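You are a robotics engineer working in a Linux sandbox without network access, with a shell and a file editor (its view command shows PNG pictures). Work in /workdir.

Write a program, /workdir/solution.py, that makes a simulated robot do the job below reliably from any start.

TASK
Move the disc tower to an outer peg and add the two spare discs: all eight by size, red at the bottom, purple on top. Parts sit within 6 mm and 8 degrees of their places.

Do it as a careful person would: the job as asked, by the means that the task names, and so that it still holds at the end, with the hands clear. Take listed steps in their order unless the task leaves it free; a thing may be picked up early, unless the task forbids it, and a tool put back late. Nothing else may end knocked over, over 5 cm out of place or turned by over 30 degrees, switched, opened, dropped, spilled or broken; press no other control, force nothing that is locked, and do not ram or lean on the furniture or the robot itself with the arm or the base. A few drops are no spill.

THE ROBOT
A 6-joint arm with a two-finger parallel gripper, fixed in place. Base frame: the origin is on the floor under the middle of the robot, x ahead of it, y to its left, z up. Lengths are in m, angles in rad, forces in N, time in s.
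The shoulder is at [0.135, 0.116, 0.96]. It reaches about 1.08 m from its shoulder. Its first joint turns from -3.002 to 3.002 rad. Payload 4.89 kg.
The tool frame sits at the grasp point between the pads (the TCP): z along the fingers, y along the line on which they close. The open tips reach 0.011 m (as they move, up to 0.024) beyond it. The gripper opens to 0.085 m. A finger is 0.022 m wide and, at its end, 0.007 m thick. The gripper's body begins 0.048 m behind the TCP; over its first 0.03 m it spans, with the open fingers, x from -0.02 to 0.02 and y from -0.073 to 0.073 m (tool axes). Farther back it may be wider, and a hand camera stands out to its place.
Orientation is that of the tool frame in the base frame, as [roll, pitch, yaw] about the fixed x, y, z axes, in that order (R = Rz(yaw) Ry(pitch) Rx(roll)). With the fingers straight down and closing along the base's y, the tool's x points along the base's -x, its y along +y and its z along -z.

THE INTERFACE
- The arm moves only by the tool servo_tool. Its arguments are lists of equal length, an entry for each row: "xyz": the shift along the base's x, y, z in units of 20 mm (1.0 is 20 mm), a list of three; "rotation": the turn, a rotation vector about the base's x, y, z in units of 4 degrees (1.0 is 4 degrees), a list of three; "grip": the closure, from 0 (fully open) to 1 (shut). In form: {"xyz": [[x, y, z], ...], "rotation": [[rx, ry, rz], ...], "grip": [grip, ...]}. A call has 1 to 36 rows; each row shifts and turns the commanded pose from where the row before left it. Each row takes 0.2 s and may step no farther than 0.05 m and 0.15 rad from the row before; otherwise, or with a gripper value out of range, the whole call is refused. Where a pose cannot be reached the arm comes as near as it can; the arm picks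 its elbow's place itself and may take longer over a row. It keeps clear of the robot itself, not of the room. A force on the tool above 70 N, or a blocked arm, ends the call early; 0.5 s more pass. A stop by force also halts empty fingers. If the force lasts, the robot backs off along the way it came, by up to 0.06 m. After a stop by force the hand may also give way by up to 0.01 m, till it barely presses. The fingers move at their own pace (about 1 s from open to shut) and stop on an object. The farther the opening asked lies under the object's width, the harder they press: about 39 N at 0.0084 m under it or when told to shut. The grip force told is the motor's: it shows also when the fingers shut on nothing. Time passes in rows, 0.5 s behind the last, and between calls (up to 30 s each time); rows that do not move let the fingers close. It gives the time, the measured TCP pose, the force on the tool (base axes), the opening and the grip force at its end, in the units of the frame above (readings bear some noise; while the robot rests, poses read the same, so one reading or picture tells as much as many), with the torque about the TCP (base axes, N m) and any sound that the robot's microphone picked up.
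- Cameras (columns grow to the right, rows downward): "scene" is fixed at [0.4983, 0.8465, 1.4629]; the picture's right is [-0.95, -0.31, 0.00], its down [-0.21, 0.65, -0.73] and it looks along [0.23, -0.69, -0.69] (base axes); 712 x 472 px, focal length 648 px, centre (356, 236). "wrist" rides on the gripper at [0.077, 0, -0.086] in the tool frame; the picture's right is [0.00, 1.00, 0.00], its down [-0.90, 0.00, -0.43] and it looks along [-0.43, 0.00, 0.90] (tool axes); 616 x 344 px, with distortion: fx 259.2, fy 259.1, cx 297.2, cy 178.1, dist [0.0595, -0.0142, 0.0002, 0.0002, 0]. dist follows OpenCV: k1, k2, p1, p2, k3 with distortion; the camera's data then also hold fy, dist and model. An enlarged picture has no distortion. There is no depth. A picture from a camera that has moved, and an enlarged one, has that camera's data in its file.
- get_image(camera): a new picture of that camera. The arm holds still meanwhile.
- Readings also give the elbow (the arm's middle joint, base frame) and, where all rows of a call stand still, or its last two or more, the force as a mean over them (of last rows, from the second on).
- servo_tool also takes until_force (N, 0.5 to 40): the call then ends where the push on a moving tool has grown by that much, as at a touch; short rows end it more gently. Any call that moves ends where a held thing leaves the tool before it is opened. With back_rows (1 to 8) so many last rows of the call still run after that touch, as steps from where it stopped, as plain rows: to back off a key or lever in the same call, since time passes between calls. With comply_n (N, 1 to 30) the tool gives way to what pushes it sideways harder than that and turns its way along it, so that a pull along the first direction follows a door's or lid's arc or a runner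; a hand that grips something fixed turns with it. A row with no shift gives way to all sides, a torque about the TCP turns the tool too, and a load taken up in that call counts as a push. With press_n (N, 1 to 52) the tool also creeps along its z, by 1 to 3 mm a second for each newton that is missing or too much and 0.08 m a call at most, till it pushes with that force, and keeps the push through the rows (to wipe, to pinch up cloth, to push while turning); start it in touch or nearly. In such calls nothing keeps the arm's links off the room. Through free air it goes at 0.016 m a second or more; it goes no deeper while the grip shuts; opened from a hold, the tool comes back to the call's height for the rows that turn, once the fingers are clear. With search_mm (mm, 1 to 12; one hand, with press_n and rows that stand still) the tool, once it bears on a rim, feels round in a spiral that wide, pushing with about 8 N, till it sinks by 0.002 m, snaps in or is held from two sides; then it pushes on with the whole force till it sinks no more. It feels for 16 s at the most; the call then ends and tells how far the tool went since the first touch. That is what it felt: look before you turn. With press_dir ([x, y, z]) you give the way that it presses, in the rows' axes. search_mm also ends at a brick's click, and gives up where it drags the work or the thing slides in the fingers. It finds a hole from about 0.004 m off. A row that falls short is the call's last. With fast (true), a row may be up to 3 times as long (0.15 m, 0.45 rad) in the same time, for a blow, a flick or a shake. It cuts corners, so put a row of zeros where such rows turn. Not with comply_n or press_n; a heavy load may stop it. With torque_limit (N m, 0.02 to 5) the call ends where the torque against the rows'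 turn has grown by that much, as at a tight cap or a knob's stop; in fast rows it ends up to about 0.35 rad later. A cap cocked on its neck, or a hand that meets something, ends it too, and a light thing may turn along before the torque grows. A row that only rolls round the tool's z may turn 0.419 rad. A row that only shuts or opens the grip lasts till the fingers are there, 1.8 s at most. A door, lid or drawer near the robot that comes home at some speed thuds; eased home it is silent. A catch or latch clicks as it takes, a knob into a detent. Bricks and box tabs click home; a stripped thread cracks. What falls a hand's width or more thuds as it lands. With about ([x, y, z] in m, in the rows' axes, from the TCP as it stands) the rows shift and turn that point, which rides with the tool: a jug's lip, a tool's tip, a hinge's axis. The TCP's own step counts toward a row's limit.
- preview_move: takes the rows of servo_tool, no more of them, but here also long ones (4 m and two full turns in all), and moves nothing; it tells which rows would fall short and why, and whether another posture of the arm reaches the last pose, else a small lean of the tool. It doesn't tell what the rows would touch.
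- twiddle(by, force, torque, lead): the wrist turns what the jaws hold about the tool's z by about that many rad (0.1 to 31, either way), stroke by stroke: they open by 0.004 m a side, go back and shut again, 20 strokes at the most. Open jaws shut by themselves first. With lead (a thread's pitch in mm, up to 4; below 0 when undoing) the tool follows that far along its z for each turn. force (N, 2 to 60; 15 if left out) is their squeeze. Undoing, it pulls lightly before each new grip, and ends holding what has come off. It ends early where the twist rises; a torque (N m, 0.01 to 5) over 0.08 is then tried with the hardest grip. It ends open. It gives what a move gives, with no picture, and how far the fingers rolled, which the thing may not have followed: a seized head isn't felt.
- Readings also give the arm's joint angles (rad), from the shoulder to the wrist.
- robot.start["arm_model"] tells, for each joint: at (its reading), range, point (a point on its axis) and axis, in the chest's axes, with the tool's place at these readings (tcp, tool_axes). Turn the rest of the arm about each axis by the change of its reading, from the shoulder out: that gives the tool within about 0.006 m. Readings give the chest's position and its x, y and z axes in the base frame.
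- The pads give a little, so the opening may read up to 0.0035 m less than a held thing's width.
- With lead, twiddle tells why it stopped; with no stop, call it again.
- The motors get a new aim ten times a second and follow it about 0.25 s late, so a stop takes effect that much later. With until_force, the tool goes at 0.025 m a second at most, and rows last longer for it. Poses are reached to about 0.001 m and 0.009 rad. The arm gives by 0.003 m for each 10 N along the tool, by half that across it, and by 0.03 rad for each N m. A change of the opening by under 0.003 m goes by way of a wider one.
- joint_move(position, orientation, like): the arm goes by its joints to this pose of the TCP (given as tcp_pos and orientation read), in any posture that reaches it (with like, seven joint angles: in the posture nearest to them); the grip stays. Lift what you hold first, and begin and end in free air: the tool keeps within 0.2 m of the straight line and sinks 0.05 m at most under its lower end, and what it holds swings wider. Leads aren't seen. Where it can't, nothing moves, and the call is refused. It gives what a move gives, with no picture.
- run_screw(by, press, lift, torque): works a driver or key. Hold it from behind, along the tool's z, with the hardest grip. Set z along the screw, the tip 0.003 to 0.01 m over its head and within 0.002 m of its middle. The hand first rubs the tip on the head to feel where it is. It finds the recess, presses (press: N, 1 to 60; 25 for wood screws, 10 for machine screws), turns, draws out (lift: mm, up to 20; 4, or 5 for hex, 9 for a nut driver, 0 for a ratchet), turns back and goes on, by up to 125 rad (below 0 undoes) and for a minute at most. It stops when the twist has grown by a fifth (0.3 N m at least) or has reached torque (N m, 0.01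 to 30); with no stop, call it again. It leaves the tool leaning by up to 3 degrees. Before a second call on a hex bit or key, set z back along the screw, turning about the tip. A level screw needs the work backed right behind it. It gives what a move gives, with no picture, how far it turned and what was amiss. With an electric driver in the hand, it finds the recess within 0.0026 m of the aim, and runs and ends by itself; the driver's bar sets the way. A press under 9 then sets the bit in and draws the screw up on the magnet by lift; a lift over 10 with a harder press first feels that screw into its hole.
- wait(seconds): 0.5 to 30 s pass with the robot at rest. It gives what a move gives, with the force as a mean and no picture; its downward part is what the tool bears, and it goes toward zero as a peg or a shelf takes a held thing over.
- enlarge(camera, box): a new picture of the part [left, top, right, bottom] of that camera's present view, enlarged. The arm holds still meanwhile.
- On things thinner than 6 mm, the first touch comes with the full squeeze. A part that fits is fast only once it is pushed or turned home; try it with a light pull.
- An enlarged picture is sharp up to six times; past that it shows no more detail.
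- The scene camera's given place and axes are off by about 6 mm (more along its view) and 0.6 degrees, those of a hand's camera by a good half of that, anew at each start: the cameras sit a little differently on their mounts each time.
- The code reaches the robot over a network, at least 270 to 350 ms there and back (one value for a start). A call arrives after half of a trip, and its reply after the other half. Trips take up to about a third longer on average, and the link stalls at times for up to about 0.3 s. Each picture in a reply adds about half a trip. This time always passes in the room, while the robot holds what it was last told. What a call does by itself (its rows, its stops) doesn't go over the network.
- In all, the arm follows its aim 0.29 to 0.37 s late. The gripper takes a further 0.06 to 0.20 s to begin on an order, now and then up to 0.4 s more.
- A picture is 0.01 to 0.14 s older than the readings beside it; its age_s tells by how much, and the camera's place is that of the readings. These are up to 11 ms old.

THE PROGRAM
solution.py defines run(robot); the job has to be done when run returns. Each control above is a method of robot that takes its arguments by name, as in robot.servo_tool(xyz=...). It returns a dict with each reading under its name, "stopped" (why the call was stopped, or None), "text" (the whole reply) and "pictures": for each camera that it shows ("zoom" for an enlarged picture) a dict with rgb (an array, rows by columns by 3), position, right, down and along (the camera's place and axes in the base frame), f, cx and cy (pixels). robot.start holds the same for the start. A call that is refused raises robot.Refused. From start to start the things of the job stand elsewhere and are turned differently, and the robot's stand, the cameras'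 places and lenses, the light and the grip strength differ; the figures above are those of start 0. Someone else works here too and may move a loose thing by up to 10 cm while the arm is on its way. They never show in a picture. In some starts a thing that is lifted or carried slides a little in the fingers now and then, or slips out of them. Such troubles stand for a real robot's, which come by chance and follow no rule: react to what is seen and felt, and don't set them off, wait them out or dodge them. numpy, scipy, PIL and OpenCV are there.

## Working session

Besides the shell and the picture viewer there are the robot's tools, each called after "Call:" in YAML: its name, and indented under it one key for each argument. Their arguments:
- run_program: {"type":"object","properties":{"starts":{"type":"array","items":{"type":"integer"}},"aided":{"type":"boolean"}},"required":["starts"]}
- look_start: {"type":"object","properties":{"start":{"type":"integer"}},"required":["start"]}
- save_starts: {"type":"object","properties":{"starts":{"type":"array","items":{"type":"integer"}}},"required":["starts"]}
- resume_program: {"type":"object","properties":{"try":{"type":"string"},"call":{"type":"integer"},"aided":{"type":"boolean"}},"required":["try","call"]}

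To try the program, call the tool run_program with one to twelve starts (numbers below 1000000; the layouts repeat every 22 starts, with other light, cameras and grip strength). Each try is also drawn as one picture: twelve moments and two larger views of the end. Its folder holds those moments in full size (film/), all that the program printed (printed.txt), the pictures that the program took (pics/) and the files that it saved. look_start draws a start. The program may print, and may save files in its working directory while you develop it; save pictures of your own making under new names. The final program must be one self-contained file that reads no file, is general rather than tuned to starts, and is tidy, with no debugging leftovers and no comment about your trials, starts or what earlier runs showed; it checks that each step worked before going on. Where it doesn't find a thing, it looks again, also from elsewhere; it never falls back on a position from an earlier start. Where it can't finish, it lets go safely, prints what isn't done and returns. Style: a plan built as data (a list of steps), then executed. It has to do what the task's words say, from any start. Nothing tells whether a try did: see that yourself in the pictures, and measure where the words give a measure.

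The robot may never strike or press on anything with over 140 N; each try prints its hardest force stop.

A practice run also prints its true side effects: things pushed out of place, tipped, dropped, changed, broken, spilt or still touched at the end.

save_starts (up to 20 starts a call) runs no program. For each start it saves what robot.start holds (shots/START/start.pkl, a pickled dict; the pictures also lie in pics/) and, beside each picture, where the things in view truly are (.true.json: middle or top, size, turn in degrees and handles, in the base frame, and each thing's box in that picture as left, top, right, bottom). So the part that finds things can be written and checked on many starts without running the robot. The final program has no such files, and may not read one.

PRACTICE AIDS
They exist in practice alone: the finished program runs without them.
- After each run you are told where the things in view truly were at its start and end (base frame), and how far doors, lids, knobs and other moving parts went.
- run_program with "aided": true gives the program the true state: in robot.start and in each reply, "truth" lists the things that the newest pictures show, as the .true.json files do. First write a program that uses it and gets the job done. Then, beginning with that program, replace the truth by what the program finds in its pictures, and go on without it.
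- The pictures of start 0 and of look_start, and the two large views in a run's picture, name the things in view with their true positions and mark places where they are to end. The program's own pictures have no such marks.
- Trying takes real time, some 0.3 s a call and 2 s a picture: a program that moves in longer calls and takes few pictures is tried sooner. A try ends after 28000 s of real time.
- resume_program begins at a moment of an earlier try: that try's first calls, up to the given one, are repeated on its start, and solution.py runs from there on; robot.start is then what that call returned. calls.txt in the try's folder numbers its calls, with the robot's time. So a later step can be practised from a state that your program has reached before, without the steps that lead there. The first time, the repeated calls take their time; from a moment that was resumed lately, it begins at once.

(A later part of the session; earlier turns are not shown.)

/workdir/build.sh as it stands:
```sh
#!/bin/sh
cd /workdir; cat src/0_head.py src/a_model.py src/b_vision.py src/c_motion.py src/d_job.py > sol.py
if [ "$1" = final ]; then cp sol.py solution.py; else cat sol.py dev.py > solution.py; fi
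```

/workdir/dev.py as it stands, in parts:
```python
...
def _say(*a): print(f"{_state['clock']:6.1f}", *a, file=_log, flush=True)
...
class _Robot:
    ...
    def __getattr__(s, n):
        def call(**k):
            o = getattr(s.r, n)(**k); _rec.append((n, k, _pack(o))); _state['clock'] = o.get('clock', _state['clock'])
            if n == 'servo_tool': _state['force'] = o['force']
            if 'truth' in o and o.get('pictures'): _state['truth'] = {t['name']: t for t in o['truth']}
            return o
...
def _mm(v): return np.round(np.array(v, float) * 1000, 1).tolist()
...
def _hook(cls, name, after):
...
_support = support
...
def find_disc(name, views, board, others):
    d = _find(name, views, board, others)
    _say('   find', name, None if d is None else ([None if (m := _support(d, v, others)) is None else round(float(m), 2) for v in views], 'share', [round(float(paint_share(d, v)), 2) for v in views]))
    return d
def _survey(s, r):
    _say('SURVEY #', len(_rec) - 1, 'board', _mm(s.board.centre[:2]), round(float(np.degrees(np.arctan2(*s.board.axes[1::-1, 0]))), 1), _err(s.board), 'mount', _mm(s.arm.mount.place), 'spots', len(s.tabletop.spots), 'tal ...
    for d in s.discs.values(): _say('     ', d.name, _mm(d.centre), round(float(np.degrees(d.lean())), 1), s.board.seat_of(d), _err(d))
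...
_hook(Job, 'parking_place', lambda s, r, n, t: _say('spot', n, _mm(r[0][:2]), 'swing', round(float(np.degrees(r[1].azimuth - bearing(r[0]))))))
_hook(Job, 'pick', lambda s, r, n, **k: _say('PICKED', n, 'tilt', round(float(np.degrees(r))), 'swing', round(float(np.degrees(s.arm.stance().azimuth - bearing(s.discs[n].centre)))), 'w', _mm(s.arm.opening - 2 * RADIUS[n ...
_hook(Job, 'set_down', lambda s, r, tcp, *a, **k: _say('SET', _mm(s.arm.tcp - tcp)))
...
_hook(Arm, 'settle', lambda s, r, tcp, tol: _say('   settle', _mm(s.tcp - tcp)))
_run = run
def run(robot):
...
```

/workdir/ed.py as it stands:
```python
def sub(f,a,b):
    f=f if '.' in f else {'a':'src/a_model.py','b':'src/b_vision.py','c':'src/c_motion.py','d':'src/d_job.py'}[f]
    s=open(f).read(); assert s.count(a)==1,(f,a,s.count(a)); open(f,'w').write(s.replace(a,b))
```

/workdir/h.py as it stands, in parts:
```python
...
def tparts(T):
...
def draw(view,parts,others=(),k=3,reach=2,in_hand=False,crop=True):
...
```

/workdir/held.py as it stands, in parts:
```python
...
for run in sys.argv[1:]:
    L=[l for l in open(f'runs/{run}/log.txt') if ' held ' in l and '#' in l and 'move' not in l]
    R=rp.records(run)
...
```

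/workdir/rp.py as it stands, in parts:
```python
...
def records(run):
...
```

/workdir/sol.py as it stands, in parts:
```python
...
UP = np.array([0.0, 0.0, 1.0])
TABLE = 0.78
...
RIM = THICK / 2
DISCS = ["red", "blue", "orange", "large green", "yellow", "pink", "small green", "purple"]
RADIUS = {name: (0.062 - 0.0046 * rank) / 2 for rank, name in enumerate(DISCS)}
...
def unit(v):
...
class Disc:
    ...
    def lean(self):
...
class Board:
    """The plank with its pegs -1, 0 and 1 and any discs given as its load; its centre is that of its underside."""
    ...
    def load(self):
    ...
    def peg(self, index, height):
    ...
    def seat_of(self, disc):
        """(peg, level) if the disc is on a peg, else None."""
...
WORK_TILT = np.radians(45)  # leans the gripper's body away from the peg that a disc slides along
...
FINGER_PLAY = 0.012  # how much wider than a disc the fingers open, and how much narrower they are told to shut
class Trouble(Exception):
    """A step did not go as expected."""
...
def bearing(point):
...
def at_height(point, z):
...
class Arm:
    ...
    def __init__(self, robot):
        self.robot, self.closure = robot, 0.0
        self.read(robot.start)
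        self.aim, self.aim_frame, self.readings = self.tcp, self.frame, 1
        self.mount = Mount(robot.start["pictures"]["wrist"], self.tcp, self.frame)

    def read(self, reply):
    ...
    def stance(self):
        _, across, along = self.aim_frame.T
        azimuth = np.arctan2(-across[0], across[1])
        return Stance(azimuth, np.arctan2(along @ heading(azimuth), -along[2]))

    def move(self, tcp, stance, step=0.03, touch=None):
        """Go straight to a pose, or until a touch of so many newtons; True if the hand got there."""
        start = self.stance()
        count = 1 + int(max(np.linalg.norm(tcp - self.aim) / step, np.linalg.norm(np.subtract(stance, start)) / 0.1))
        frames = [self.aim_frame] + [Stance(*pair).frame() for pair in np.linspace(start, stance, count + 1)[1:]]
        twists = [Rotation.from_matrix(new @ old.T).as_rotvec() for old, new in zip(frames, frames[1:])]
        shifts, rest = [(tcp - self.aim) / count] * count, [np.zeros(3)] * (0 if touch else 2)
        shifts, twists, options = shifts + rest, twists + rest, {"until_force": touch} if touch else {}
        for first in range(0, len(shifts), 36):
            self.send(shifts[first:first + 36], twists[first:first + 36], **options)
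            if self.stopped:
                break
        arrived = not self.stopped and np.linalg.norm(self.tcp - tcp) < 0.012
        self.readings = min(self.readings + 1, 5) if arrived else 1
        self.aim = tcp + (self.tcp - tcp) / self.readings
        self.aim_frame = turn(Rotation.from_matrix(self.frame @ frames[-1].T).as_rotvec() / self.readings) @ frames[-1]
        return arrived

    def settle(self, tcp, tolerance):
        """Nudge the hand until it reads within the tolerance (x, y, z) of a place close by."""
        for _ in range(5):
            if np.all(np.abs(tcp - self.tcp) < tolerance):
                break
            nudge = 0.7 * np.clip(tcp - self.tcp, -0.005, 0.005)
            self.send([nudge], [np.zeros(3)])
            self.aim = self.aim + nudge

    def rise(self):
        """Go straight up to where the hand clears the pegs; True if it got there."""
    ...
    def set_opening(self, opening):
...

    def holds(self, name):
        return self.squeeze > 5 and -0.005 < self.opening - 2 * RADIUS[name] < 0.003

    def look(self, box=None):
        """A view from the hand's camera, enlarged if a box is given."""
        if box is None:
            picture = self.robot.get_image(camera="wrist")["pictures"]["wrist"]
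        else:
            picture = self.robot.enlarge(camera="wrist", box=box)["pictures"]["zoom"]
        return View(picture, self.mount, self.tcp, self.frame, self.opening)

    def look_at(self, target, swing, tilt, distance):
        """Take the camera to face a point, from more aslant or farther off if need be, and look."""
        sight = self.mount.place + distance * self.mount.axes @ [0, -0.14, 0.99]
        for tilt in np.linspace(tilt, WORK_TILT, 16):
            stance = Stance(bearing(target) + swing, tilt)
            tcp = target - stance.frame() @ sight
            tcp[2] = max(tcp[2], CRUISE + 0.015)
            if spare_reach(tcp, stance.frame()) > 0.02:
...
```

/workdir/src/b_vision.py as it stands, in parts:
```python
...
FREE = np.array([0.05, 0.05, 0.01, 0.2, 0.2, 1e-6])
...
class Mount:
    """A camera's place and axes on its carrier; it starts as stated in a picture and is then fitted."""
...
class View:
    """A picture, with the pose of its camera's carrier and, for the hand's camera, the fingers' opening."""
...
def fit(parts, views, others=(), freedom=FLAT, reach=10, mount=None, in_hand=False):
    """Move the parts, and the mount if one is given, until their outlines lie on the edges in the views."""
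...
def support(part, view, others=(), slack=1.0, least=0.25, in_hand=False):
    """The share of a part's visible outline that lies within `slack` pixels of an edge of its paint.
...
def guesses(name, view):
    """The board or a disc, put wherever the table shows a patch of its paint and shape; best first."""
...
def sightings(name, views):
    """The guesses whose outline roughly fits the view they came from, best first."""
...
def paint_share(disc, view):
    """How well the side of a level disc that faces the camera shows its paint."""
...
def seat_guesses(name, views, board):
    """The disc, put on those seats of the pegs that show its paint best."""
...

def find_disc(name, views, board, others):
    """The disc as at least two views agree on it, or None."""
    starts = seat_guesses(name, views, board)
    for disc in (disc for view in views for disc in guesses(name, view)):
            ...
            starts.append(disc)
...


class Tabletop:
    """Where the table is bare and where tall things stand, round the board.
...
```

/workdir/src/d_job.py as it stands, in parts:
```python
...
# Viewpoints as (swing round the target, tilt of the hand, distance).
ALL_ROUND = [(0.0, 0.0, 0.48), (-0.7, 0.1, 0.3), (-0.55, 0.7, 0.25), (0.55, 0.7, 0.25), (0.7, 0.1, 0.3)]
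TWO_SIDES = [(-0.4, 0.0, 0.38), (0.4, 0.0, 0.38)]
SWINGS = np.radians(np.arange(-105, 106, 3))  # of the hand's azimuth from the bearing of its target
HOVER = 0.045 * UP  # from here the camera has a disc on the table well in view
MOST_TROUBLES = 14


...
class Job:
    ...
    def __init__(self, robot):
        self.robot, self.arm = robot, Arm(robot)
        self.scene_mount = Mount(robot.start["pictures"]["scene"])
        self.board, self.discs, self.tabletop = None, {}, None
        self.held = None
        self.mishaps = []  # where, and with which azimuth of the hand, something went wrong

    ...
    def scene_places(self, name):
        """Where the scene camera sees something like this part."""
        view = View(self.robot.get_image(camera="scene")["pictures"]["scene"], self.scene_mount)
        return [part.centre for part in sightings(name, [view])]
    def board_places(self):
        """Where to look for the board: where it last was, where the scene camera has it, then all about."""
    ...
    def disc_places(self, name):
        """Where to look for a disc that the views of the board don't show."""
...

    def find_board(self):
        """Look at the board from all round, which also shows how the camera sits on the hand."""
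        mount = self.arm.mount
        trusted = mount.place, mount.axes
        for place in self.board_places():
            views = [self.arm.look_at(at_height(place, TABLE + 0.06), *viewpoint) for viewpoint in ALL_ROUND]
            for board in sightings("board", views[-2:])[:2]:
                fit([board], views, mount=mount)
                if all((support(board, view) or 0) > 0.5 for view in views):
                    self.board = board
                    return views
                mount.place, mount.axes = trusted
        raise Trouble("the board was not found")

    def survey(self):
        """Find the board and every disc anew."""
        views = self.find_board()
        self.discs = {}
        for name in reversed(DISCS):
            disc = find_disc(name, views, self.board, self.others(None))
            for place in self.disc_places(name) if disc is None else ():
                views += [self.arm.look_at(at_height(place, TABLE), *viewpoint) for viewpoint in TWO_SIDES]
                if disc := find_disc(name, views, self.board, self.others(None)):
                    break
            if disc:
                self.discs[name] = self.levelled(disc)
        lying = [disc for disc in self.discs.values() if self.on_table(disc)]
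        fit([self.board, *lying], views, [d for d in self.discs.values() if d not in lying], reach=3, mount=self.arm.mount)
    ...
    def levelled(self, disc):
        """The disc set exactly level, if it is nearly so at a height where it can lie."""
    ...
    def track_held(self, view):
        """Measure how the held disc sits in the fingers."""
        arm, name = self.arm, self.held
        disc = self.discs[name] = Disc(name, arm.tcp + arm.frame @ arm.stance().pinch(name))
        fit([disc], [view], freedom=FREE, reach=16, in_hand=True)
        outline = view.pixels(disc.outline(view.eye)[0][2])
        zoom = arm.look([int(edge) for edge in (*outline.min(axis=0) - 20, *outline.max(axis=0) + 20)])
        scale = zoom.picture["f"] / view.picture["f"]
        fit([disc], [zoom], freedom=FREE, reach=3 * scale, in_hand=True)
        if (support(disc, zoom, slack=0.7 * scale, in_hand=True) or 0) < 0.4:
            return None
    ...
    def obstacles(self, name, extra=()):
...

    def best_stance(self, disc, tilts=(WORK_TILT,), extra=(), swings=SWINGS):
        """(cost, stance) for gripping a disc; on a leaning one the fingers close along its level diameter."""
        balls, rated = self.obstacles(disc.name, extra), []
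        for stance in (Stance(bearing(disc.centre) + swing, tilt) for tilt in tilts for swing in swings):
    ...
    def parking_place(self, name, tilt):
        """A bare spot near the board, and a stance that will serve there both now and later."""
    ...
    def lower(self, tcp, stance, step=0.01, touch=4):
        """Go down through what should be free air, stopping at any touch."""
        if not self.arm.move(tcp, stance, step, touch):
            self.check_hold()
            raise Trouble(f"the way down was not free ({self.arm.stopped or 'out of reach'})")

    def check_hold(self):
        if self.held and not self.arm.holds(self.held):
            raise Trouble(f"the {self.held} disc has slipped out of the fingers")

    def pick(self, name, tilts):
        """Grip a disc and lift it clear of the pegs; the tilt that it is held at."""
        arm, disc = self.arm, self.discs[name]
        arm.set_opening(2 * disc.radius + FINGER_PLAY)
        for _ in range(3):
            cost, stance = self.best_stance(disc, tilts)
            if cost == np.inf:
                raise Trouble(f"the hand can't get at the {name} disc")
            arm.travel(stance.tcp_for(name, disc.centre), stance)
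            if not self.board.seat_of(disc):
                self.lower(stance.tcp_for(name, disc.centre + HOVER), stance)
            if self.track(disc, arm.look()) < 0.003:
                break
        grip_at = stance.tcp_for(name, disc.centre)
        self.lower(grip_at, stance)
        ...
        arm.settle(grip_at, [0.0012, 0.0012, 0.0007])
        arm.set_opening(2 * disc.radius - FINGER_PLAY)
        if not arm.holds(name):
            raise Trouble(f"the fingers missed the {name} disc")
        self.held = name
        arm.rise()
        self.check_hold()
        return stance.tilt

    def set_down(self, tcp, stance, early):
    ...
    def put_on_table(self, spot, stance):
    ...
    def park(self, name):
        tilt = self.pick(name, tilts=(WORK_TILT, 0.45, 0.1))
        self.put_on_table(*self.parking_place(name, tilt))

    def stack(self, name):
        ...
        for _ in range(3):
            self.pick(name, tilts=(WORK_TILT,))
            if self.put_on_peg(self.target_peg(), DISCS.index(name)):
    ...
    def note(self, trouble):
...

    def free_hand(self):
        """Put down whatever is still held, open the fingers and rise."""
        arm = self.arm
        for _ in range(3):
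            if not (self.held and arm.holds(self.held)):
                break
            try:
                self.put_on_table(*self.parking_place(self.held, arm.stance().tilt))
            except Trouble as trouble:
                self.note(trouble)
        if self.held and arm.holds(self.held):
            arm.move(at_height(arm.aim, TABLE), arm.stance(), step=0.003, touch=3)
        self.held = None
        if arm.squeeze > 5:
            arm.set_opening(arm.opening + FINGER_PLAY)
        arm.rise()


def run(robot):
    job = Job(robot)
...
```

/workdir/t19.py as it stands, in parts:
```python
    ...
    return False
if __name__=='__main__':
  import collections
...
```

```bash
cd /workdir; cat > slides.py <<'E'
import sys,pickle,re,numpy as np
from scipy.spatial.transform import Rotation
A=[]
for run in sys.argv[1:]:
    R=pickle.load(open(f'{run}/rec.pkl','rb')); out=[]
    for l in open(f'{run}/log.txt'):
        m=re.search(r'held (.*) (True|False) off (\[.*?\]) lean ([\d.]+).*# (\d+)',l)
        if not m: continue
        i=int(m[5]); F=Rotation.from_euler('xyz',R[i-2][2]['orientation']).as_matrix(); o=np.array(eval(m[3]))@F
        if float(m[4])>2.5 or np.linalg.norm(o[[0,2]])>2.3: out.append(f"{m[1]} x{o[0]:.1f} z{o[2]:.1f} {m[4]}deg")
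        else: A.append(o)
    print(run[5:],out)
print('others mean',np.mean(A,0).round(2),'sd',np.std(A,0).round(2),len(A))
E
python slides.py runs/014* runs/015*
```

```text
014_start1 []
014_start13 ['large green x0.4 z0.2 3.5deg']
014_start14 ['red x0.6 z0.8 5.4deg', 'blue x2.1 z-3.1 2.1deg']
014_start2 ['pink x-0.8 z2.3 2.3deg', 'small green x-0.5 z2.7 0.7deg']
015_start26 []
015_start28 ['small green x0.5 z-2.2 13.1deg']
015_start29 []
015_start30 ['orange x0.6 z0.0 2.7deg', 'large green x1.3 z1.1 9.6deg']
015_start31 []
015_start32 ['pink x2.3 z-1.8 0.7deg']
015_start33 ['purple x2.0 z-2.2 5.4deg']
015_start34 []
others mean [ 0.21 -0.05  0.54] sd [0.48 0.2  0.64] 84
```

```bash
cd /workdir; python - <<'E'
from ed import sub
# ---- hold check in the arm
sub('c','''        self.robot, self.closure = robot, 0.0
''','''        self.robot, self.closure, self.held = robot, 0.0, None
''')
sub('c','''        azimuth = np.arctan2(-across[0], across[1])
        return''','''        swing = np.arctan2(-across[0], across[1]) - bearing(self.aim)
        azimuth = bearing(self.aim) + (swing + np.pi) % (2 * np.pi) - np.pi
        return''')
sub('c','''@ frames[-1]
        return arrived
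''','''@ frames[-1]
        self.check_hold()
        return arrived
''')
sub('c','''            self.aim = self.aim + nudge
''','''            self.aim = self.aim + nudge
            self.check_hold()
''')
sub('c','''    def holds(self, name):
        return self.squeeze > 5 and -0.005 < self.opening - 2 * RADIUS[name] < 0.003
''','''    def holds(self, name):
        return self.squeeze > 5 and -0.005 < self.opening - 2 * RADIUS[name] < 0.003

    def check_hold(self):
        if self.held and not self.holds(self.held):
            name, self.held = self.held, None
            raise Trouble(f"the {name} disc has slipped out of the fingers")

    def open_for(self, name):
        self.held = None
        self.set_opening(2 * RADIUS[name] + FINGER_PLAY)

    def grip(self, name):
        self.set_opening(2 * RADIUS[name] - FINGER_PLAY)
        if not self.holds(name):
            raise Trouble(f"the fingers missed the {name} disc")
        self.held = name
''')
s=open('src/d_job.py').read()
s=s.replace("        self.held = None\n        self.mishaps","        self.mishaps")
s=s.replace('''    def check_hold(self):
        if self.held and not self.arm.holds(self.held):
            raise Trouble(f"the {self.held} disc has slipped out of the fingers")

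''','')
s=''.join(l for l in s.splitlines(True) if l.strip()!='self.check_hold()')
s=s.replace('''        arm.set_opening(2 * disc.radius + FINGER_PLAY)
''','''        arm.open_for(name)
''').replace('''        arm.set_opening(2 * disc.radius - FINGER_PLAY)
        if not arm.holds(name):
            raise Trouble(f"the fingers missed the {name} disc")
        self.held = name
''','''        arm.grip(name)
''').replace('''        arm, name = self.arm, self.held
        self.lower(tcp + (early + 0.001) * UP, stance)
        touched = not arm.move(tcp - 0.006 * UP, stance, step=0.0007, touch=2.5)
        if not touched:
            raise Trouble(f"the {name} disc met no support")
        arm.set_opening(2 * RADIUS[name] + FINGER_PLAY)
        self.held = None
''','''        arm = self.arm
        self.lower(tcp + (early + 0.001) * UP, stance)
        if arm.move(tcp - 0.006 * UP, stance, step=0.0007, touch=2.5):
            raise Trouble(f"the {arm.held} disc met no support")
        arm.open_for(arm.held)
''')
a=s.index('    def free_hand'); b=s.index('def run(robot)')
s=s[:a]+'''    def free_hand(self):
        """Put down whatever is still held, open the fingers and rise."""
        arm = self.arm
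        for attempt in range(5):
            try:
                if arm.held and attempt < 3:
                    self.put_on_table(*self.parking_place(arm.held, arm.stance().tilt))
                elif arm.held:
                    arm.move(at_height(arm.aim, TABLE), arm.stance(), step=0.003, touch=3)
                    arm.open_for(arm.held)
                elif arm.squeeze > 5:
                    arm.set_opening(arm.opening + FINGER_PLAY)
                arm.rise()
                return
            except (Trouble, self.robot.Refused) as trouble:
                self.note(trouble)


'''+s[b:]
s=s.replace('self.held','self.arm.held')
open('src/d_job.py','w').write(s)
# ---- board
sub('d','''        mount = self.arm.mount
        trusted = mount.place, mount.axes
        for place in self.board_places():
            views = [self.arm.look_at(at_height(place, TABLE + 0.06), *viewpoint) for viewpoint in ALL_ROUND]
            for board in sightings("board", views[-2:])[:2]:
                fit([board], views, mount=mount)
                if all((support(board, view) or 0) > 0.5 for view in views):
                    self.board = board
                    return views
                mount.place, mount.axes = trusted
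        raise''','''        for place in self.board_places():
            views = [self.arm.look_at(at_height(place, TABLE + 0.06), *viewpoint) for viewpoint in ALL_ROUND]
            if board := find_board(views, self.arm.mount):
                self.board = board
                return views
        raise''')
s=open('src/b_vision.py').read()
a=s.index('def find_disc'); b=s.index('class Tabletop')
s=s[:a]+'''def find_board(views, mount):
    """The board as the views agree on it, or None. Fits the mount too, and tries rivals one peg along."""
    stated = best_mount = mount.place, mount.axes
    best, best_mark = None, 0.6
    for seen in sightings("board", views[-2:] + views[:1])[:3]:
        for board in (Board(seen.peg(index, 0), seen.axes) for index in (-1, 0, 1)):
            mount.place, mount.axes = stated
            fit([board], views, mount=mount)
            mark = np.median([support(board, view) or 0 for view in views])
            if mark > best_mark:
                best, best_mark, best_mount = board, mark, (mount.place, mount.axes)
    mount.place, mount.axes = best_mount
    return best


def credit(disc, views, board, others):
    """From 0 to 1, how well the views bear out that a disc is where it was fitted."""
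    marks = {view: mark for view in views if (mark := support(disc, view, others, least=0.15)) is not None}
    if board.seat_of(disc):
        marks = sorted((2 * mark + paint_share(disc, view)) / 3 for view, mark in marks.items())
        return np.mean(marks[-3:]) if marks else 0
    rays = np.array([unit(view.eye - disc.centre) for view, mark in marks.items() if mark > 0.6]).reshape(-1, 3)
    from_two_sides = np.min(rays @ rays.T, initial=1) < np.cos(0.2)
    off_table = disc.centre[2] - TABLE - RIM - (disc.radius - RIM) * np.sin(disc.lean())
    propped = any(np.linalg.norm((thing.centre - disc.centre)[:2]) < (0.14 if thing is board else 0.06)
                  for thing in others)
    at_rest = -0.004 < off_table < (0.15 if propped else 0.008)
    return np.median(list(marks.values())) if from_two_sides and at_rest else 0


def find_disc(name, views, board, others):
    """The disc as the views agree on it, or None."""
    starts = seat_guesses(name, views, board)
    for disc in (disc for view in views for disc in guesses(name, view)):
        if all(np.linalg.norm(disc.centre - start.centre) > 0.008 for start in starts):
            starts.append(disc)
    best, best_mark = None, 0.6
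    for disc in starts:
        fit([disc], views, others, FREE)
        if (mark := credit(disc, views, board, others)) > best_mark:
            best, best_mark = disc, mark
    return best


'''+s[b:]
open('src/b_vision.py','w').write(s)
sub('d','''        for name in reversed(DISCS):
            disc = find_disc(name, views, self.board, self.others(None))
            for place in self.disc_places(name) if disc is None else ():
                views += [self.arm.look_at(at_height(place, TABLE), *viewpoint) for viewpoint in TWO_SIDES]
                if disc := find_disc(name, views, self.board, self.others(None)):
                    break
            if disc:
                self.discs[name] = self.levelled(disc)
''','''        missing = [name for name in reversed(DISCS) if not self.locate(name, views)]
        for name in missing:
            places = self.disc_places(name)
            while not self.locate(name, views) and (place := next(places, None)) is not None:
                views += [self.arm.look_at(at_height(place, TABLE), *viewpoint) for viewpoint in TWO_SIDES]
''')
sub('d','''    def survey(self):''','''    def locate(self, name, views):
        """Enter a disc among those known, if the views show it."""
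        if disc := find_disc(name, views, self.board, self.others(None)):
            self.discs[name] = self.levelled(disc)
        return disc is not None

    def survey(self):''')
sub('d','    def find_board(self):','    def look_round_board(self):')
sub('d','views = self.find_board()','views = self.look_round_board()')
# ---- stances
sub('d','''SWINGS = np.radians(np.arange(-105, 106, 3))  # of the hand's azimuth from the bearing of its target
''','''SWINGS = np.radians(np.arange(-105, 106, 3))  # of the hand's azimuth from the bearing of its target
WIDE_SWINGS = np.radians(np.arange(-165, 156, 4))
ANY_TILT = (WORK_TILT, 1.0, 0.6, 0.45, 0.25, 0.1, 0.0, -0.2)
''')
sub('d','''    def best_stance(self, disc, tilts=(WORK_TILT,), extra=(), swings=SWINGS):''','''    def best_stance(self, disc, tilts=(WORK_TILT,), swings=SWINGS):''')
sub('d','self.obstacles(disc.name, extra), []','self.obstacles(disc.name), []')
sub('d','''    def pick(self, name, tilts):
        """Grip a disc and lift it clear of the pegs; the tilt that it is held at."""''','''    def pick(self, name, *choices):
        """Grip a disc, in the best stance among the choices, and lift it clear of the pegs."""''')
sub('d','self.best_stance(disc, tilts)\n','self.best_stance(disc, *choices)\n')
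sub('d','''        return stance.tilt
''','')
sub('d','''        tilt = self.pick(name, tilts=(WORK_TILT, 0.45, 0.1))
        self.put_on_table(*self.parking_place(name, tilt))
''','''        if self.best_stance(self.discs[name])[0] < 1:
            self.pick(name)
        else:
            self.pick(name, ANY_TILT, WIDE_SWINGS)
        self.put_on_table(*self.parking_place(name, self.arm.stance().tilt))
''')
sub('d','self.pick(name, tilts=(WORK_TILT,))','self.pick(name)')
s=open('dev.py').read()
s=s.replace("s.held","s.arm.held").replace("lambda s, r, n, **k: _say('PICKED', n, 'tilt', round(float(np.degrees(r)))","lambda s, r, n, *a: _say('PICKED', n, 'tilt', round(float(np.degrees(s.arm.stance().tilt)))")
s=s.replace("""([None if (m := _support(d, v, others)) is None else round(float(m), 2) for v in views], 'share', [round(float(paint_share(d, v)), 2) for v in views]))""","""(round(float(credit(d, views, board, others)), 2), len(views)))""")
s=s.replace("'board', _mm(s.board.centre[:2])","'bmark', _state.get('bmark'), 'board', _mm(s.board.centre[:2])")
s=s.replace("def _survey(s, r):","""_fb = find_board
def find_board(views, mount):
    b = _fb(views, mount); _state['bmark'] = b and [round(float(_support(b, v) or 0), 2) for v in views]; return b
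def _survey(s, r):""")
s=s.replace("""            o = getattr(s.r, n)(**k)""","""            if n == 'servo_tool' and _DROPS and _state.get('job') and _state['job'].arm.held and len(k['grip']) > 2 and _state['drops'] < _DROPS and _rng.random() < _RATE * len(k['grip']):
                j = int(_rng.integers(len(k['grip']) - 1)); k['grip'] = k['grip'][:j] + [max(k['grip'][0] - 0.25, 0)] * (len(k['grip']) - j); _state['drops'] += 1
                _say('TESTDROP', _state['job'].arm.held, 'row', j, 'of', len(k['grip']), 'from', _mm(_state['job'].arm.tcp), 'by', _mm(np.sum(k['xyz'], 0) * .02))
            o = getattr(s.r, n)(**k)""")
s=s.replace("_run = run","""_DROPS, _RATE = 0, 0.012; _state['drops'] = 0; _rng = np.random.default_rng()
if _DROPS: MOST_TROUBLES = _DROPS + 6
_hook(Job, '__init__', lambda s, *a: _state.update(job=s))
_run = run""")
open('dev.py','w').write(s)
E
./build.sh; cat > t20.py <<'E'
# run the new survey code on the recorded all-round views of runs
from h import *
import rp,sys
def surveys(run):
    R=rp.records(run); out=[]
    idx=[int(l.split('#')[1].split()[0]) for l in open(f'runs/{run}/log.txt') if 'SURVEY' in l]
    s=R[0][2]; F0=Rotation.from_euler('xyz',s['orientation']).as_matrix()
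    mount=Mount(s['pictures']['wrist'],np.array(s['tcp_pos']),F0)
    for i in idx:
        J=[]; j=i
        while j>1 and (R[j][0]=='get_image'):
            if R[j][1]['camera']=='scene': j-=1; continue
            J.append(j); j-=1
            while R[j][0]=='servo_tool' and np.any(R[j][1]['xyz']) and R[j][2]['tcp_pos'][2]>.965 and j>0 and 'until_force' not in R[j][1]: j-=1
        J=J[::-1]
        if len(J)>5 and R[J[0]-1][2]['tcp_pos'][2]<.965: J=J[1:]
        V=[View(R[j][2]['pictures']['wrist'],mount,np.array(R[j-1][2]['tcp_pos']),Rotation.from_euler('xyz',R[j-1][2]['orientation']).as_matrix(),R[j-1][2]['width']) for j in J]
        T={}
        for j in J: T.update({t['name']:t for t in R[j][2].get('truth',[])})
        yield i,V,T,mount
if __name__=='__main__':
  for run in sys.argv[1:]:
    for i,V,T,mount in list(surveys(run))[:3]:
        t=time.process_time(); b=find_board(V[:5],mount)
        if b is None: print(run,i,len(V),'NO BOARD'); continue
        s=f"{run} {i} n{len(V)} b{np.median([support(b,v) or 0 for v in V[:5]]):.2f}/{np.linalg.norm((b.centre-T['wooden peg board']['centre'])[:2])*1e3:.1f} t{time.process_time()-t:.0f}"
        others=[b]
        for n in reversed(DISCS):
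            d=find_disc(n,V[:5],b,others)
            if d is None: s+=f' {n}:NONE'; continue
            e=np.linalg.norm(d.centre-T[n+' disc']['centre'])*1e3 if n+' disc' in T else np.nan
            s+=f" {credit(d,V[:5],b,others):.2f}".replace('0.','.')+(f'/{e:.0f}!' if not e<2.5 else ''); others.append(d)
        print(s,f't{time.process_time()-t:.0f}',flush=True)
E
python t20.py 015_start30 014_start14 014_start13 015_start34 011_start5 & python t20.py 015_start26 015_start28 015_start29 015_start31 015_start32 015_start33 > o2.txt; wait; cat o2.txt
```

```text
015_start30 11 n5 b0.83/0.4 t10 1.00 1.00 .94 .97 .98 .96 .93 1.00 t17
015_start30 288 n19 b0.76/0.3 t10 1.00 .99 .96 .98 .96 .98 .94 .93 t18
015_start30 299 n5 b0.78/0.6 t10 1.00 .99 .95 .99 .93 .96 .81 .88 t18
014_start14 11 n5 b0.80/0.4 t10 .99 1.00 .92 .96 .96 .99 .89 1.00 t17
014_start14 261 n9 b0.78/0.4 t10 .98 .94 .88 .82 .73 .71 blue:NONE red:NONE t17
014_start13 11 n5 b0.76/0.2 t10 1.00 1.00 .94 .96 .94 .98 .92 .98 t17
014_start13 267 n5 b0.73/0.1 t10 1.00 .99 .94 .96 .92 .98 .88 .71 t17
015_start34 11 5 NO BOARD
015_start34 210 n5 b0.63/0.8 t10 1.00 .82 1.00 .99 .98 .97 .83 .92 t17
015_start34 221 n5 b0.66/1.1 t10 1.00 .81 1.00 1.00 .98 .96 .83 .93 t16
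011_start5 11 n5 b0.66/0.7 t10 1.00 .88 .81 .89 .90 .86 .86 .95 t17
011_start5 258 n5 b0.63/0.3 t11 .98 .90 .80 .87 .90 .90 .88 .88 t19
015_start26 11 n5 b0.81/0.1 t11 1.00 1.00 .95 .97 .97 .95 .93 1.00 t18
015_start26 257 n5 b0.74/0.3 t11 .99 .98 .95 .99 .95 .98 .96 .95 t18
015_start28 11 n5 b0.75/0.1 t11 .98 .99 .92 .96 .96 .98 .93 1.00 t18
015_start28 272 n5 b0.63/0.5 t11 1.00 .97 .92 .97 .95 .98 .93 .95 t18
015_start29 11 n5 b0.83/0.5 t11 .98 1.00 .93 .95 .95 .95 .91 .99 t17
015_start29 259 n5 b0.77/0.5 t10 .99 .99 .98 .96 .97 .96 .92 .91 t17
015_start31 11 n5 b0.79/0.6 t10 1.00 1.00 .91 .93 .94 .95 .89 1.00 t17
015_start31 255 n5 b0.69/0.3 t10 .99 .98 .90 .97 .95 .99 .91 .87 t17
015_start32 11 n5 b0.77/0.4 t10 .98 .99 .90 .97 .94 .96 .91 1.00 t17
015_start32 254 n5 b0.73/0.6 t10 .98 .97 .92 .98 .92 .98 .93 .92 t17
015_start33 11 n5 b0.82/0.8 t11 1.00 1.00 .95 .98 .97 .99 .94 1.00 t18
015_start33 255 n5 b0.76/0.6 t10 1.00 .98 .94 .99 .93 1.00 .95 .93 t18
```

```bash
cd /workdir; cat > t21.py <<'E'
from t20 import *
rows=[]
for run,k in (('015_start34',0),('014_start14',1)):
    i,V,T,mount=list(surveys(run))[k]; P=tparts(T); b=P.pop('board'); V=V[:5]
    fit([b],V,list(P.values()),mount=mount)
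    print([round(float(support(b,v)),2) for v in V],[round(float(support(b,v,list(P.values()))),2) for v in V])
    if k==0: ims=[draw(v,[b],k=2) for v in V]
    else:
        ims=[draw(v,[P['red'],P['blue'],b],[d for n,d in P.items() if n not in('red','blue')],k=2) for v in V]
        for n in('red','blue'): print(n,[(support(P[n],v,[b]+[d for d in P.values() if d.name!=n],least=0.01),paint_share(P[n],v)) for v in V])
    rows.append(np.hstack([cv2.resize(im,(int(im.shape[1]*420/im.shape[0]),420)) for im in ims]))
W=max(r.shape[1] for r in rows)
cv2.imwrite('t.png',np.vstack([np.pad(r,((0,0),(0,W-r.shape[1]),(0,0))) for r in rows])[...,::-1])
E
python t21.py | sed 's/np.float[0-9]*//g' | cut -c1-260
```

```text
[0.58, 0.52, 0.58, 0.71, 0.65] [0.64, 0.6, 0.77, 0.86, 0.77]
[0.78, 0.72, 0.87, 0.93, 0.76] [0.92, 0.92, 0.98, 1.0, 0.88]
red [((0.15352832419531687), (0.7494006)), ((0.9333333333333333), (0.5714286)), (None, (0.0)), (None, (0.0)), ((0.9), (0.2857143))]
blue [((0.0), (0.040558953)), ((0.557426393777132), (0.42857143)), (None, (0.0)), (None, (0.0)), ((0.0), (0.0))]
```

View /workdir/t.png

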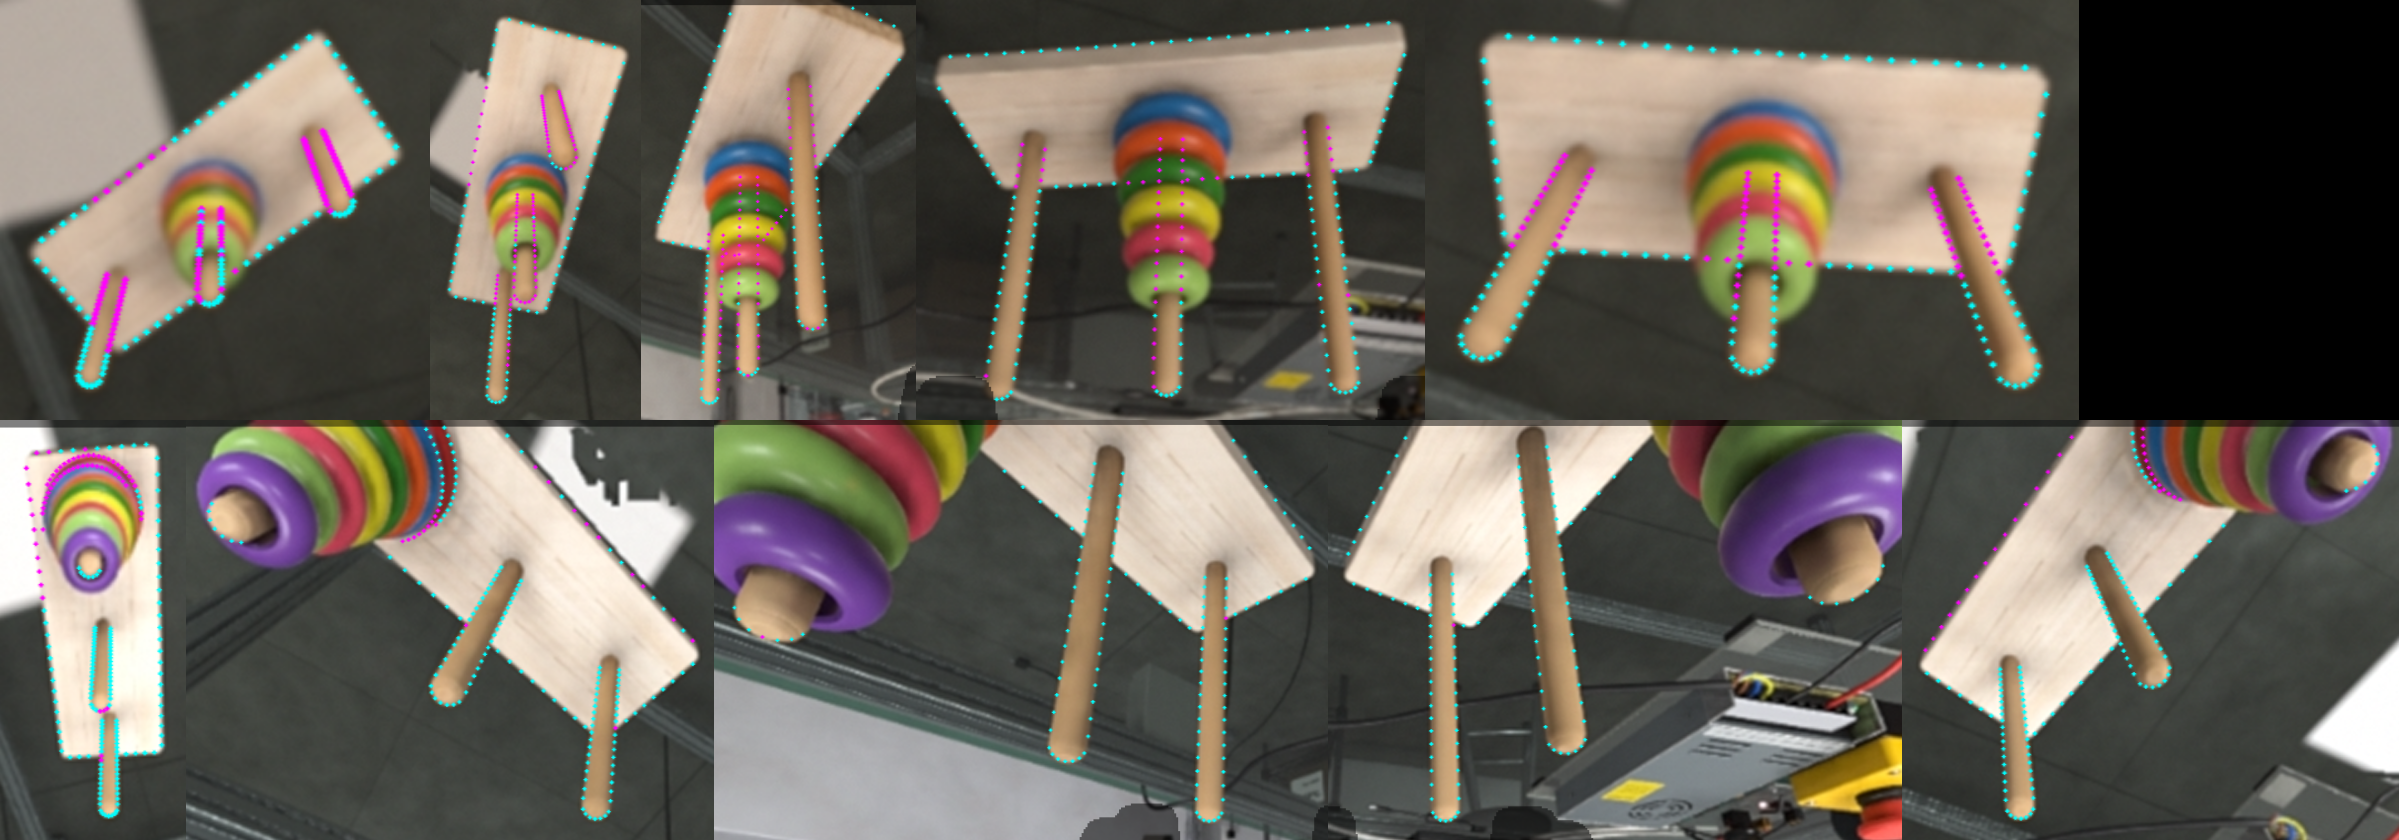

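```bash
cd /workdir; python - <<'E'
from ed import sub
sub('b','''    best, best_mark = None, 0.6
    for seen''','''    best, best_mark = None, 0.45
    for seen''')
sub('d','''            views = [self.arm.look_at(at_height(place, TABLE + 0.06), *viewpoint) for viewpoint in ALL_ROUND]
            if board := find_board(views, self.arm.mount):
                self.board = board
                return views
''','''            for _ in range(3):
                views = [self.arm.look_at(at_height(place, TABLE + 0.06), *viewpoint) for viewpoint in ALL_ROUND]
                board = find_board(views, self.arm.mount)
                if board is None:
                    break
                if np.linalg.norm(board.centre - place) < 0.03:
                    self.board = board
                    return views
                place = board.centre
''')
sub('d','(-0.55, 0.7, 0.25), (0.55, 0.7, 0.25)','(-0.55, 0.7, 0.28), (0.55, 0.7, 0.28)')
sub('dev.py','_DROPS, _RATE = 0, 0.012','_DROPS, _RATE = 6, 0.007')
E
./build.sh; cat > dl.py <<'E'
# digest of drops and troubles in runs
import sys,re,pickle,numpy as np
for run in sys.argv[1:]:
    print('==',run); name=None
    for l in open(f'{run}/log.txt'):
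        l=l.rstrip()
        if 'TESTDROP' in l: name=l.split('TESTDROP ')[1].split(' row')[0]; m=re.search(r'row (\d+) of (\d+) from (\[.*?\]) by (\[.*?\])',l); p=np.array(eval(m[3]))+np.array(eval(m[4]))*int(m[1])/int(m[2]); print(l[:6],'DROP',name,p.round().astype(int))
        elif 'TROUBLE' in l:
            if not('slipped' in l and name): print(l[:6],'  T',l.split('TROUBLE ')[1][:110])
        elif 'SURVEY' in l and name: seen=False; wait=True
        elif name and l[6:].startswith('       '+name+' ['): print(l[:6],'    at',l[13:].replace('truetilt','tt')[:100]); name=None
        elif 'find' in l and l.endswith('None'): print(l[:6],'  lost',l[15:-5],end=';')
        elif 'PICKED' in l and ('tilt 45' not in l or abs(int(l.split('swing ')[1].split()[0]))>105): print(l[:70])
E
```

```text
(no output)
```

Call:
run_program:
  starts: [37,38,39,40]
  aided: true

```text
start 37: the program ran to its end; ended at 507 s after 161 calls; force stops 0; side effects: spare red on the floor; picture: runs/016_start37/film.png
truly, at the start (base frame, m): wooden peg board middle [0.734, 0.564, 0.852], turned -80.0 degrees; red disc middle [0.562, 0.655, 0.788], turned 161.0 degrees; blue disc middle [0.733, 0.563, 0.8], turned -78.0 degrees; orange disc middle [0.734, 0.564, 0.815], turned -61.0 degrees; large green disc middle [0.733, 0.564, 0.831], turned -44.0 degrees; yellow disc middle [0.734, 0.564, 0.846], turned -27.0 degrees; pink disc middle [0.733, 0.564, 0.861], turned -10.0 degrees; small green disc middle [0.734, 0.564, 0.876], turned 7.0 degrees; purple disc middle [0.836, 0.439, 0.788], turned -76.0 degrees
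truly, at the end (base frame, m): wooden peg board middle [0.733, 0.565, 0.852], turned -80.0 degrees; red disc middle [0.379, -0.037, 0.023], turned -155.0 degrees; blue disc middle [0.488, 0.735, 0.788], turned -26.0 degrees; orange disc middle [0.622, 0.589, 0.788], turned -101.0 degrees; large green disc middle [0.812, 0.365, 0.788], turned -28.0 degrees; yellow disc middle [0.893, 0.525, 0.788], turned 10.0 degrees; pink disc middle [0.868, 0.603, 0.788], turned 52.0 degrees; small green disc middle [0.75, 0.42, 0.788], turned 46.0 degrees; purple disc middle [0.836, 0.439, 0.788], turned -76.0 degrees
truly, parts that move: terminal cover turns from 0 (shut) to 85 (open) degrees: -0 at the start, -0 to -0 on the way, -0 at the end; red stop button slides from 0 (shut) to 4 (open) mm: 0 at the start, 0 to 0 on the way, 0 at the end
Trouble: the pink disc has slipped out of the fingers.
Trouble: the blue disc has slipped out of the fingers.
Trouble: the red disc has slipped out of the fingers.
Not done. Not stacked: red, blue, orange, large green, yellow, pink, small green, purple. Not found: red.

start 38: the program ran to its end; ended at 1032 s after 352 calls; force stops 0; side effects: none; picture: runs/016_start38/film.png
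truly, at the start (base frame, m): wooden peg board middle [0.877, 0.253, 0.852], turned 3.0 degrees; red disc middle [0.599, 0.324, 0.788], turned -155.0 degrees; blue disc middle [0.878, 0.253, 0.8], turned 6.0 degrees; orange disc middle [0.877, 0.254, 0.815], turned 23.0 degrees; large green disc middle [0.878, 0.253, 0.831], turned 40.0 degrees; yellow disc middle [0.878, 0.254, 0.846], turned 57.0 degrees; pink disc middle [0.877, 0.253, 0.861], turned 74.0 degrees; small green disc middle [0.877, 0.254, 0.876], turned 91.0 degrees; purple disc middle [0.818, 0.113, 0.788], turned -40.0 degrees
truly, at the end (base frame, m): wooden peg board middle [0.876, 0.253, 0.852], turned 4.0 degrees; red disc middle [0.807, 0.248, 0.8], turned -167.0 degrees; blue disc middle [0.808, 0.249, 0.815], turned -159.0 degrees; orange disc middle [0.808, 0.248, 0.831], turned 33.0 degrees; large green disc middle [0.81, 0.248, 0.846], turned -109.0 degrees; yellow disc middle [0.808, 0.249, 0.861], turned -66.0 degrees; pink disc middle [0.808, 0.248, 0.876], turned -169.0 degrees; small green disc middle [0.807, 0.249, 0.892], turned -28.0 degrees; purple disc middle [0.808, 0.248, 0.907], turned -71.0 degrees; mains cord middle [0.986, 0.461, 0.783]
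truly, parts that move: terminal cover turns from 0 (shut) to 85 (open) degrees: -0 at the start, -0 to -0 on the way, -0 at the end; red stop button slides from 0 (shut) to 4 (open) mm: 0 at the start, 0 to 0 on the way, 0 at the end
Trouble: the small green disc has slipped out of the fingers.
Trouble: the pink disc has slipped out of the fingers.
Trouble: the large green disc has slipped out of the fingers.
Trouble: the orange disc has slipped out of the fingers.
Trouble: the way down was not free (stopped in row 16: the force on the tool changed by as much as was asked; the commanded pose now lies on the row's line, as far along as the tool got).
Trouble: the way down was not free (stopped in row 16: the force on the tool changed by as much as was asked; the commanded pose now lies on the row's line, as far along as the tool got).
Trouble: the way down was not free (stopped in row 16: the force on the tool changed by as much as was asked; the commanded pose now lies on the row's line, as far along as the tool got).
Trouble: the way down was not free (stopped in row 16: the force on the tool changed by as much as was asked; the commanded pose now lies on the row's line, as far along as the tool got).
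Trouble: the large green disc has slipped out of the fingers.
Done: all eight discs are on an outer peg, by size.

start 39: the program ran to its end; ended at 695 s after 200 calls; force stops 0; side effects: spare red on the floor; picture: runs/016_start39/film.png
truly, at the start (base frame, m): wooden peg board middle [0.769, 0.423, 0.852], turned 129.0 degrees; red disc middle [0.617, 0.519, 0.788], turned -46.0 degrees; blue disc middle [0.769, 0.424, 0.8], turned 131.0 degrees; orange disc middle [0.769, 0.422, 0.815], turned 148.0 degrees; large green disc middle [0.77, 0.424, 0.831], turned 165.0 degrees; yellow disc middle [0.769, 0.423, 0.846], turned -178.0 degrees; pink disc middle [0.77, 0.423, 0.861], turned -161.0 degrees; small green disc middle [0.769, 0.423, 0.876], turned -144.0 degrees; purple disc middle [0.887, 0.337, 0.788], turned 24.0 degrees
truly, at the end (base frame, m): wooden peg board middle [0.77, 0.423, 0.852], turned 129.0 degrees; red disc middle [0.489, -0.13, 0.083], turned -43.0 degrees; blue disc middle [0.546, 0.683, 0.788], turned 122.0 degrees; orange disc middle [0.807, 0.524, 0.788], turned -151.0 degrees; large green disc middle [0.914, 0.264, 0.788], turned 166.0 degrees; yellow disc middle [0.816, 0.276, 0.788], turned 160.0 degrees; pink disc middle [0.722, 0.36, 0.788], turned -172.0 degrees; small green disc middle [0.673, 0.415, 0.788], turned -147.0 degrees; purple disc middle [0.887, 0.337, 0.788], turned 24.0 degrees
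truly, parts that move: terminal cover turns from 0 (shut) to 85 (open) degrees: -0 at the start, -0 to -0 on the way, -0 at the end; red stop button slides from 0 (shut) to 4 (open) mm: 0 at the start, 0 to 0 on the way, 0 at the end
Trouble: the yellow disc has slipped out of the fingers.
Trouble: the large green disc has slipped out of the fingers.
Trouble: the way down was not free (stopped in row 16: the force on the tool changed by as much as was asked; the commanded pose now lies on the row's line, as far along as the tool got).
Trouble: the way down was not free (stopped in row 16: the force on the tool changed by as much as was asked; the commanded pose now lies on the row's line, as far along as the tool got).
Trouble: the way down was not free (stopped in row 16: the force on the tool changed by as much as was asked; the commanded pose now lies on the row's line, as far along as the tool got).
Trouble: the orange disc has slipped out of the fingers.
Trouble: the way down was not free (stopped in row 16: the force on the tool changed by as much as was asked; the commanded pose now lies on the row's line, as far along as the tool got).
Trouble: the blue disc has slipped out of the fingers.
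Trouble: the red disc has slipped out of the fingers.
Not done. Not stacked: red, blue, orange, large green, yellow, pink, small green, purple. Not found: red.

start 40: the program ran to its end; ended at 821 s after 310 calls; force stops 0; side effects: none; picture: runs/016_start40/film.png
truly, at the start (base frame, m): wooden peg board middle [0.734, 0.374, 0.852], turned -9.0 degrees; red disc middle [0.615, 0.514, 0.788], turned 43.0 degrees; blue disc middle [0.734, 0.374, 0.8], turned -7.0 degrees; orange disc middle [0.733, 0.375, 0.815], turned 10.0 degrees; large green disc middle [0.734, 0.374, 0.831], turned 27.0 degrees; yellow disc middle [0.734, 0.375, 0.846], turned 44.0 degrees; pink disc middle [0.733, 0.374, 0.861], turned 61.0 degrees; small green disc middle [0.734, 0.375, 0.876], turned 78.0 degrees; purple disc middle [0.839, 0.276, 0.788], turned 155.0 degrees
truly, at the end (base frame, m): wooden peg board middle [0.734, 0.376, 0.852], turned -9.0 degrees; red disc middle [0.668, 0.386, 0.8], turned 5.0 degrees; blue disc middle [0.667, 0.387, 0.815], turned 30.0 degrees; orange disc middle [0.666, 0.388, 0.831], turned 7.0 degrees; large green disc middle [0.667, 0.388, 0.846], turned 37.0 degrees; yellow disc middle [0.667, 0.386, 0.861], turned 125.0 degrees; pink disc middle [0.665, 0.387, 0.876], turned -23.0 degrees; small green disc middle [0.666, 0.387, 0.892], turned -20.0 degrees; purple disc middle [0.666, 0.387, 0.907], turned 124.0 degrees; terminal cover middle [0.697, 0.651, 0.816], turned to -0.0 degrees (shut 0.0, open 85.0); mains cord middle [1.021, 0.497, 0.783]; red stop button middle [0.641, 0.745, 0.869], slid to 0.0 (shut 0.0, open 0.004)
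truly, parts that move: terminal cover turns from 0 (shut) to 85 (open) degrees: -0 at the start, -0 to -0 on the way, -0 at the end; red stop button slides from 0 (shut) to 4 (open) mm: 0 at the start, 0 to 0 on the way, 0 at the end
Trouble: the yellow disc has slipped out of the fingers.
Trouble: the blue disc has slipped out of the fingers.
Trouble: the red disc has slipped out of the fingers.
Trouble: the yellow disc has slipped out of the fingers.
Trouble: the small green disc has slipped out of the fingers.
Done: all eight discs are on an outer peg, by size.
```

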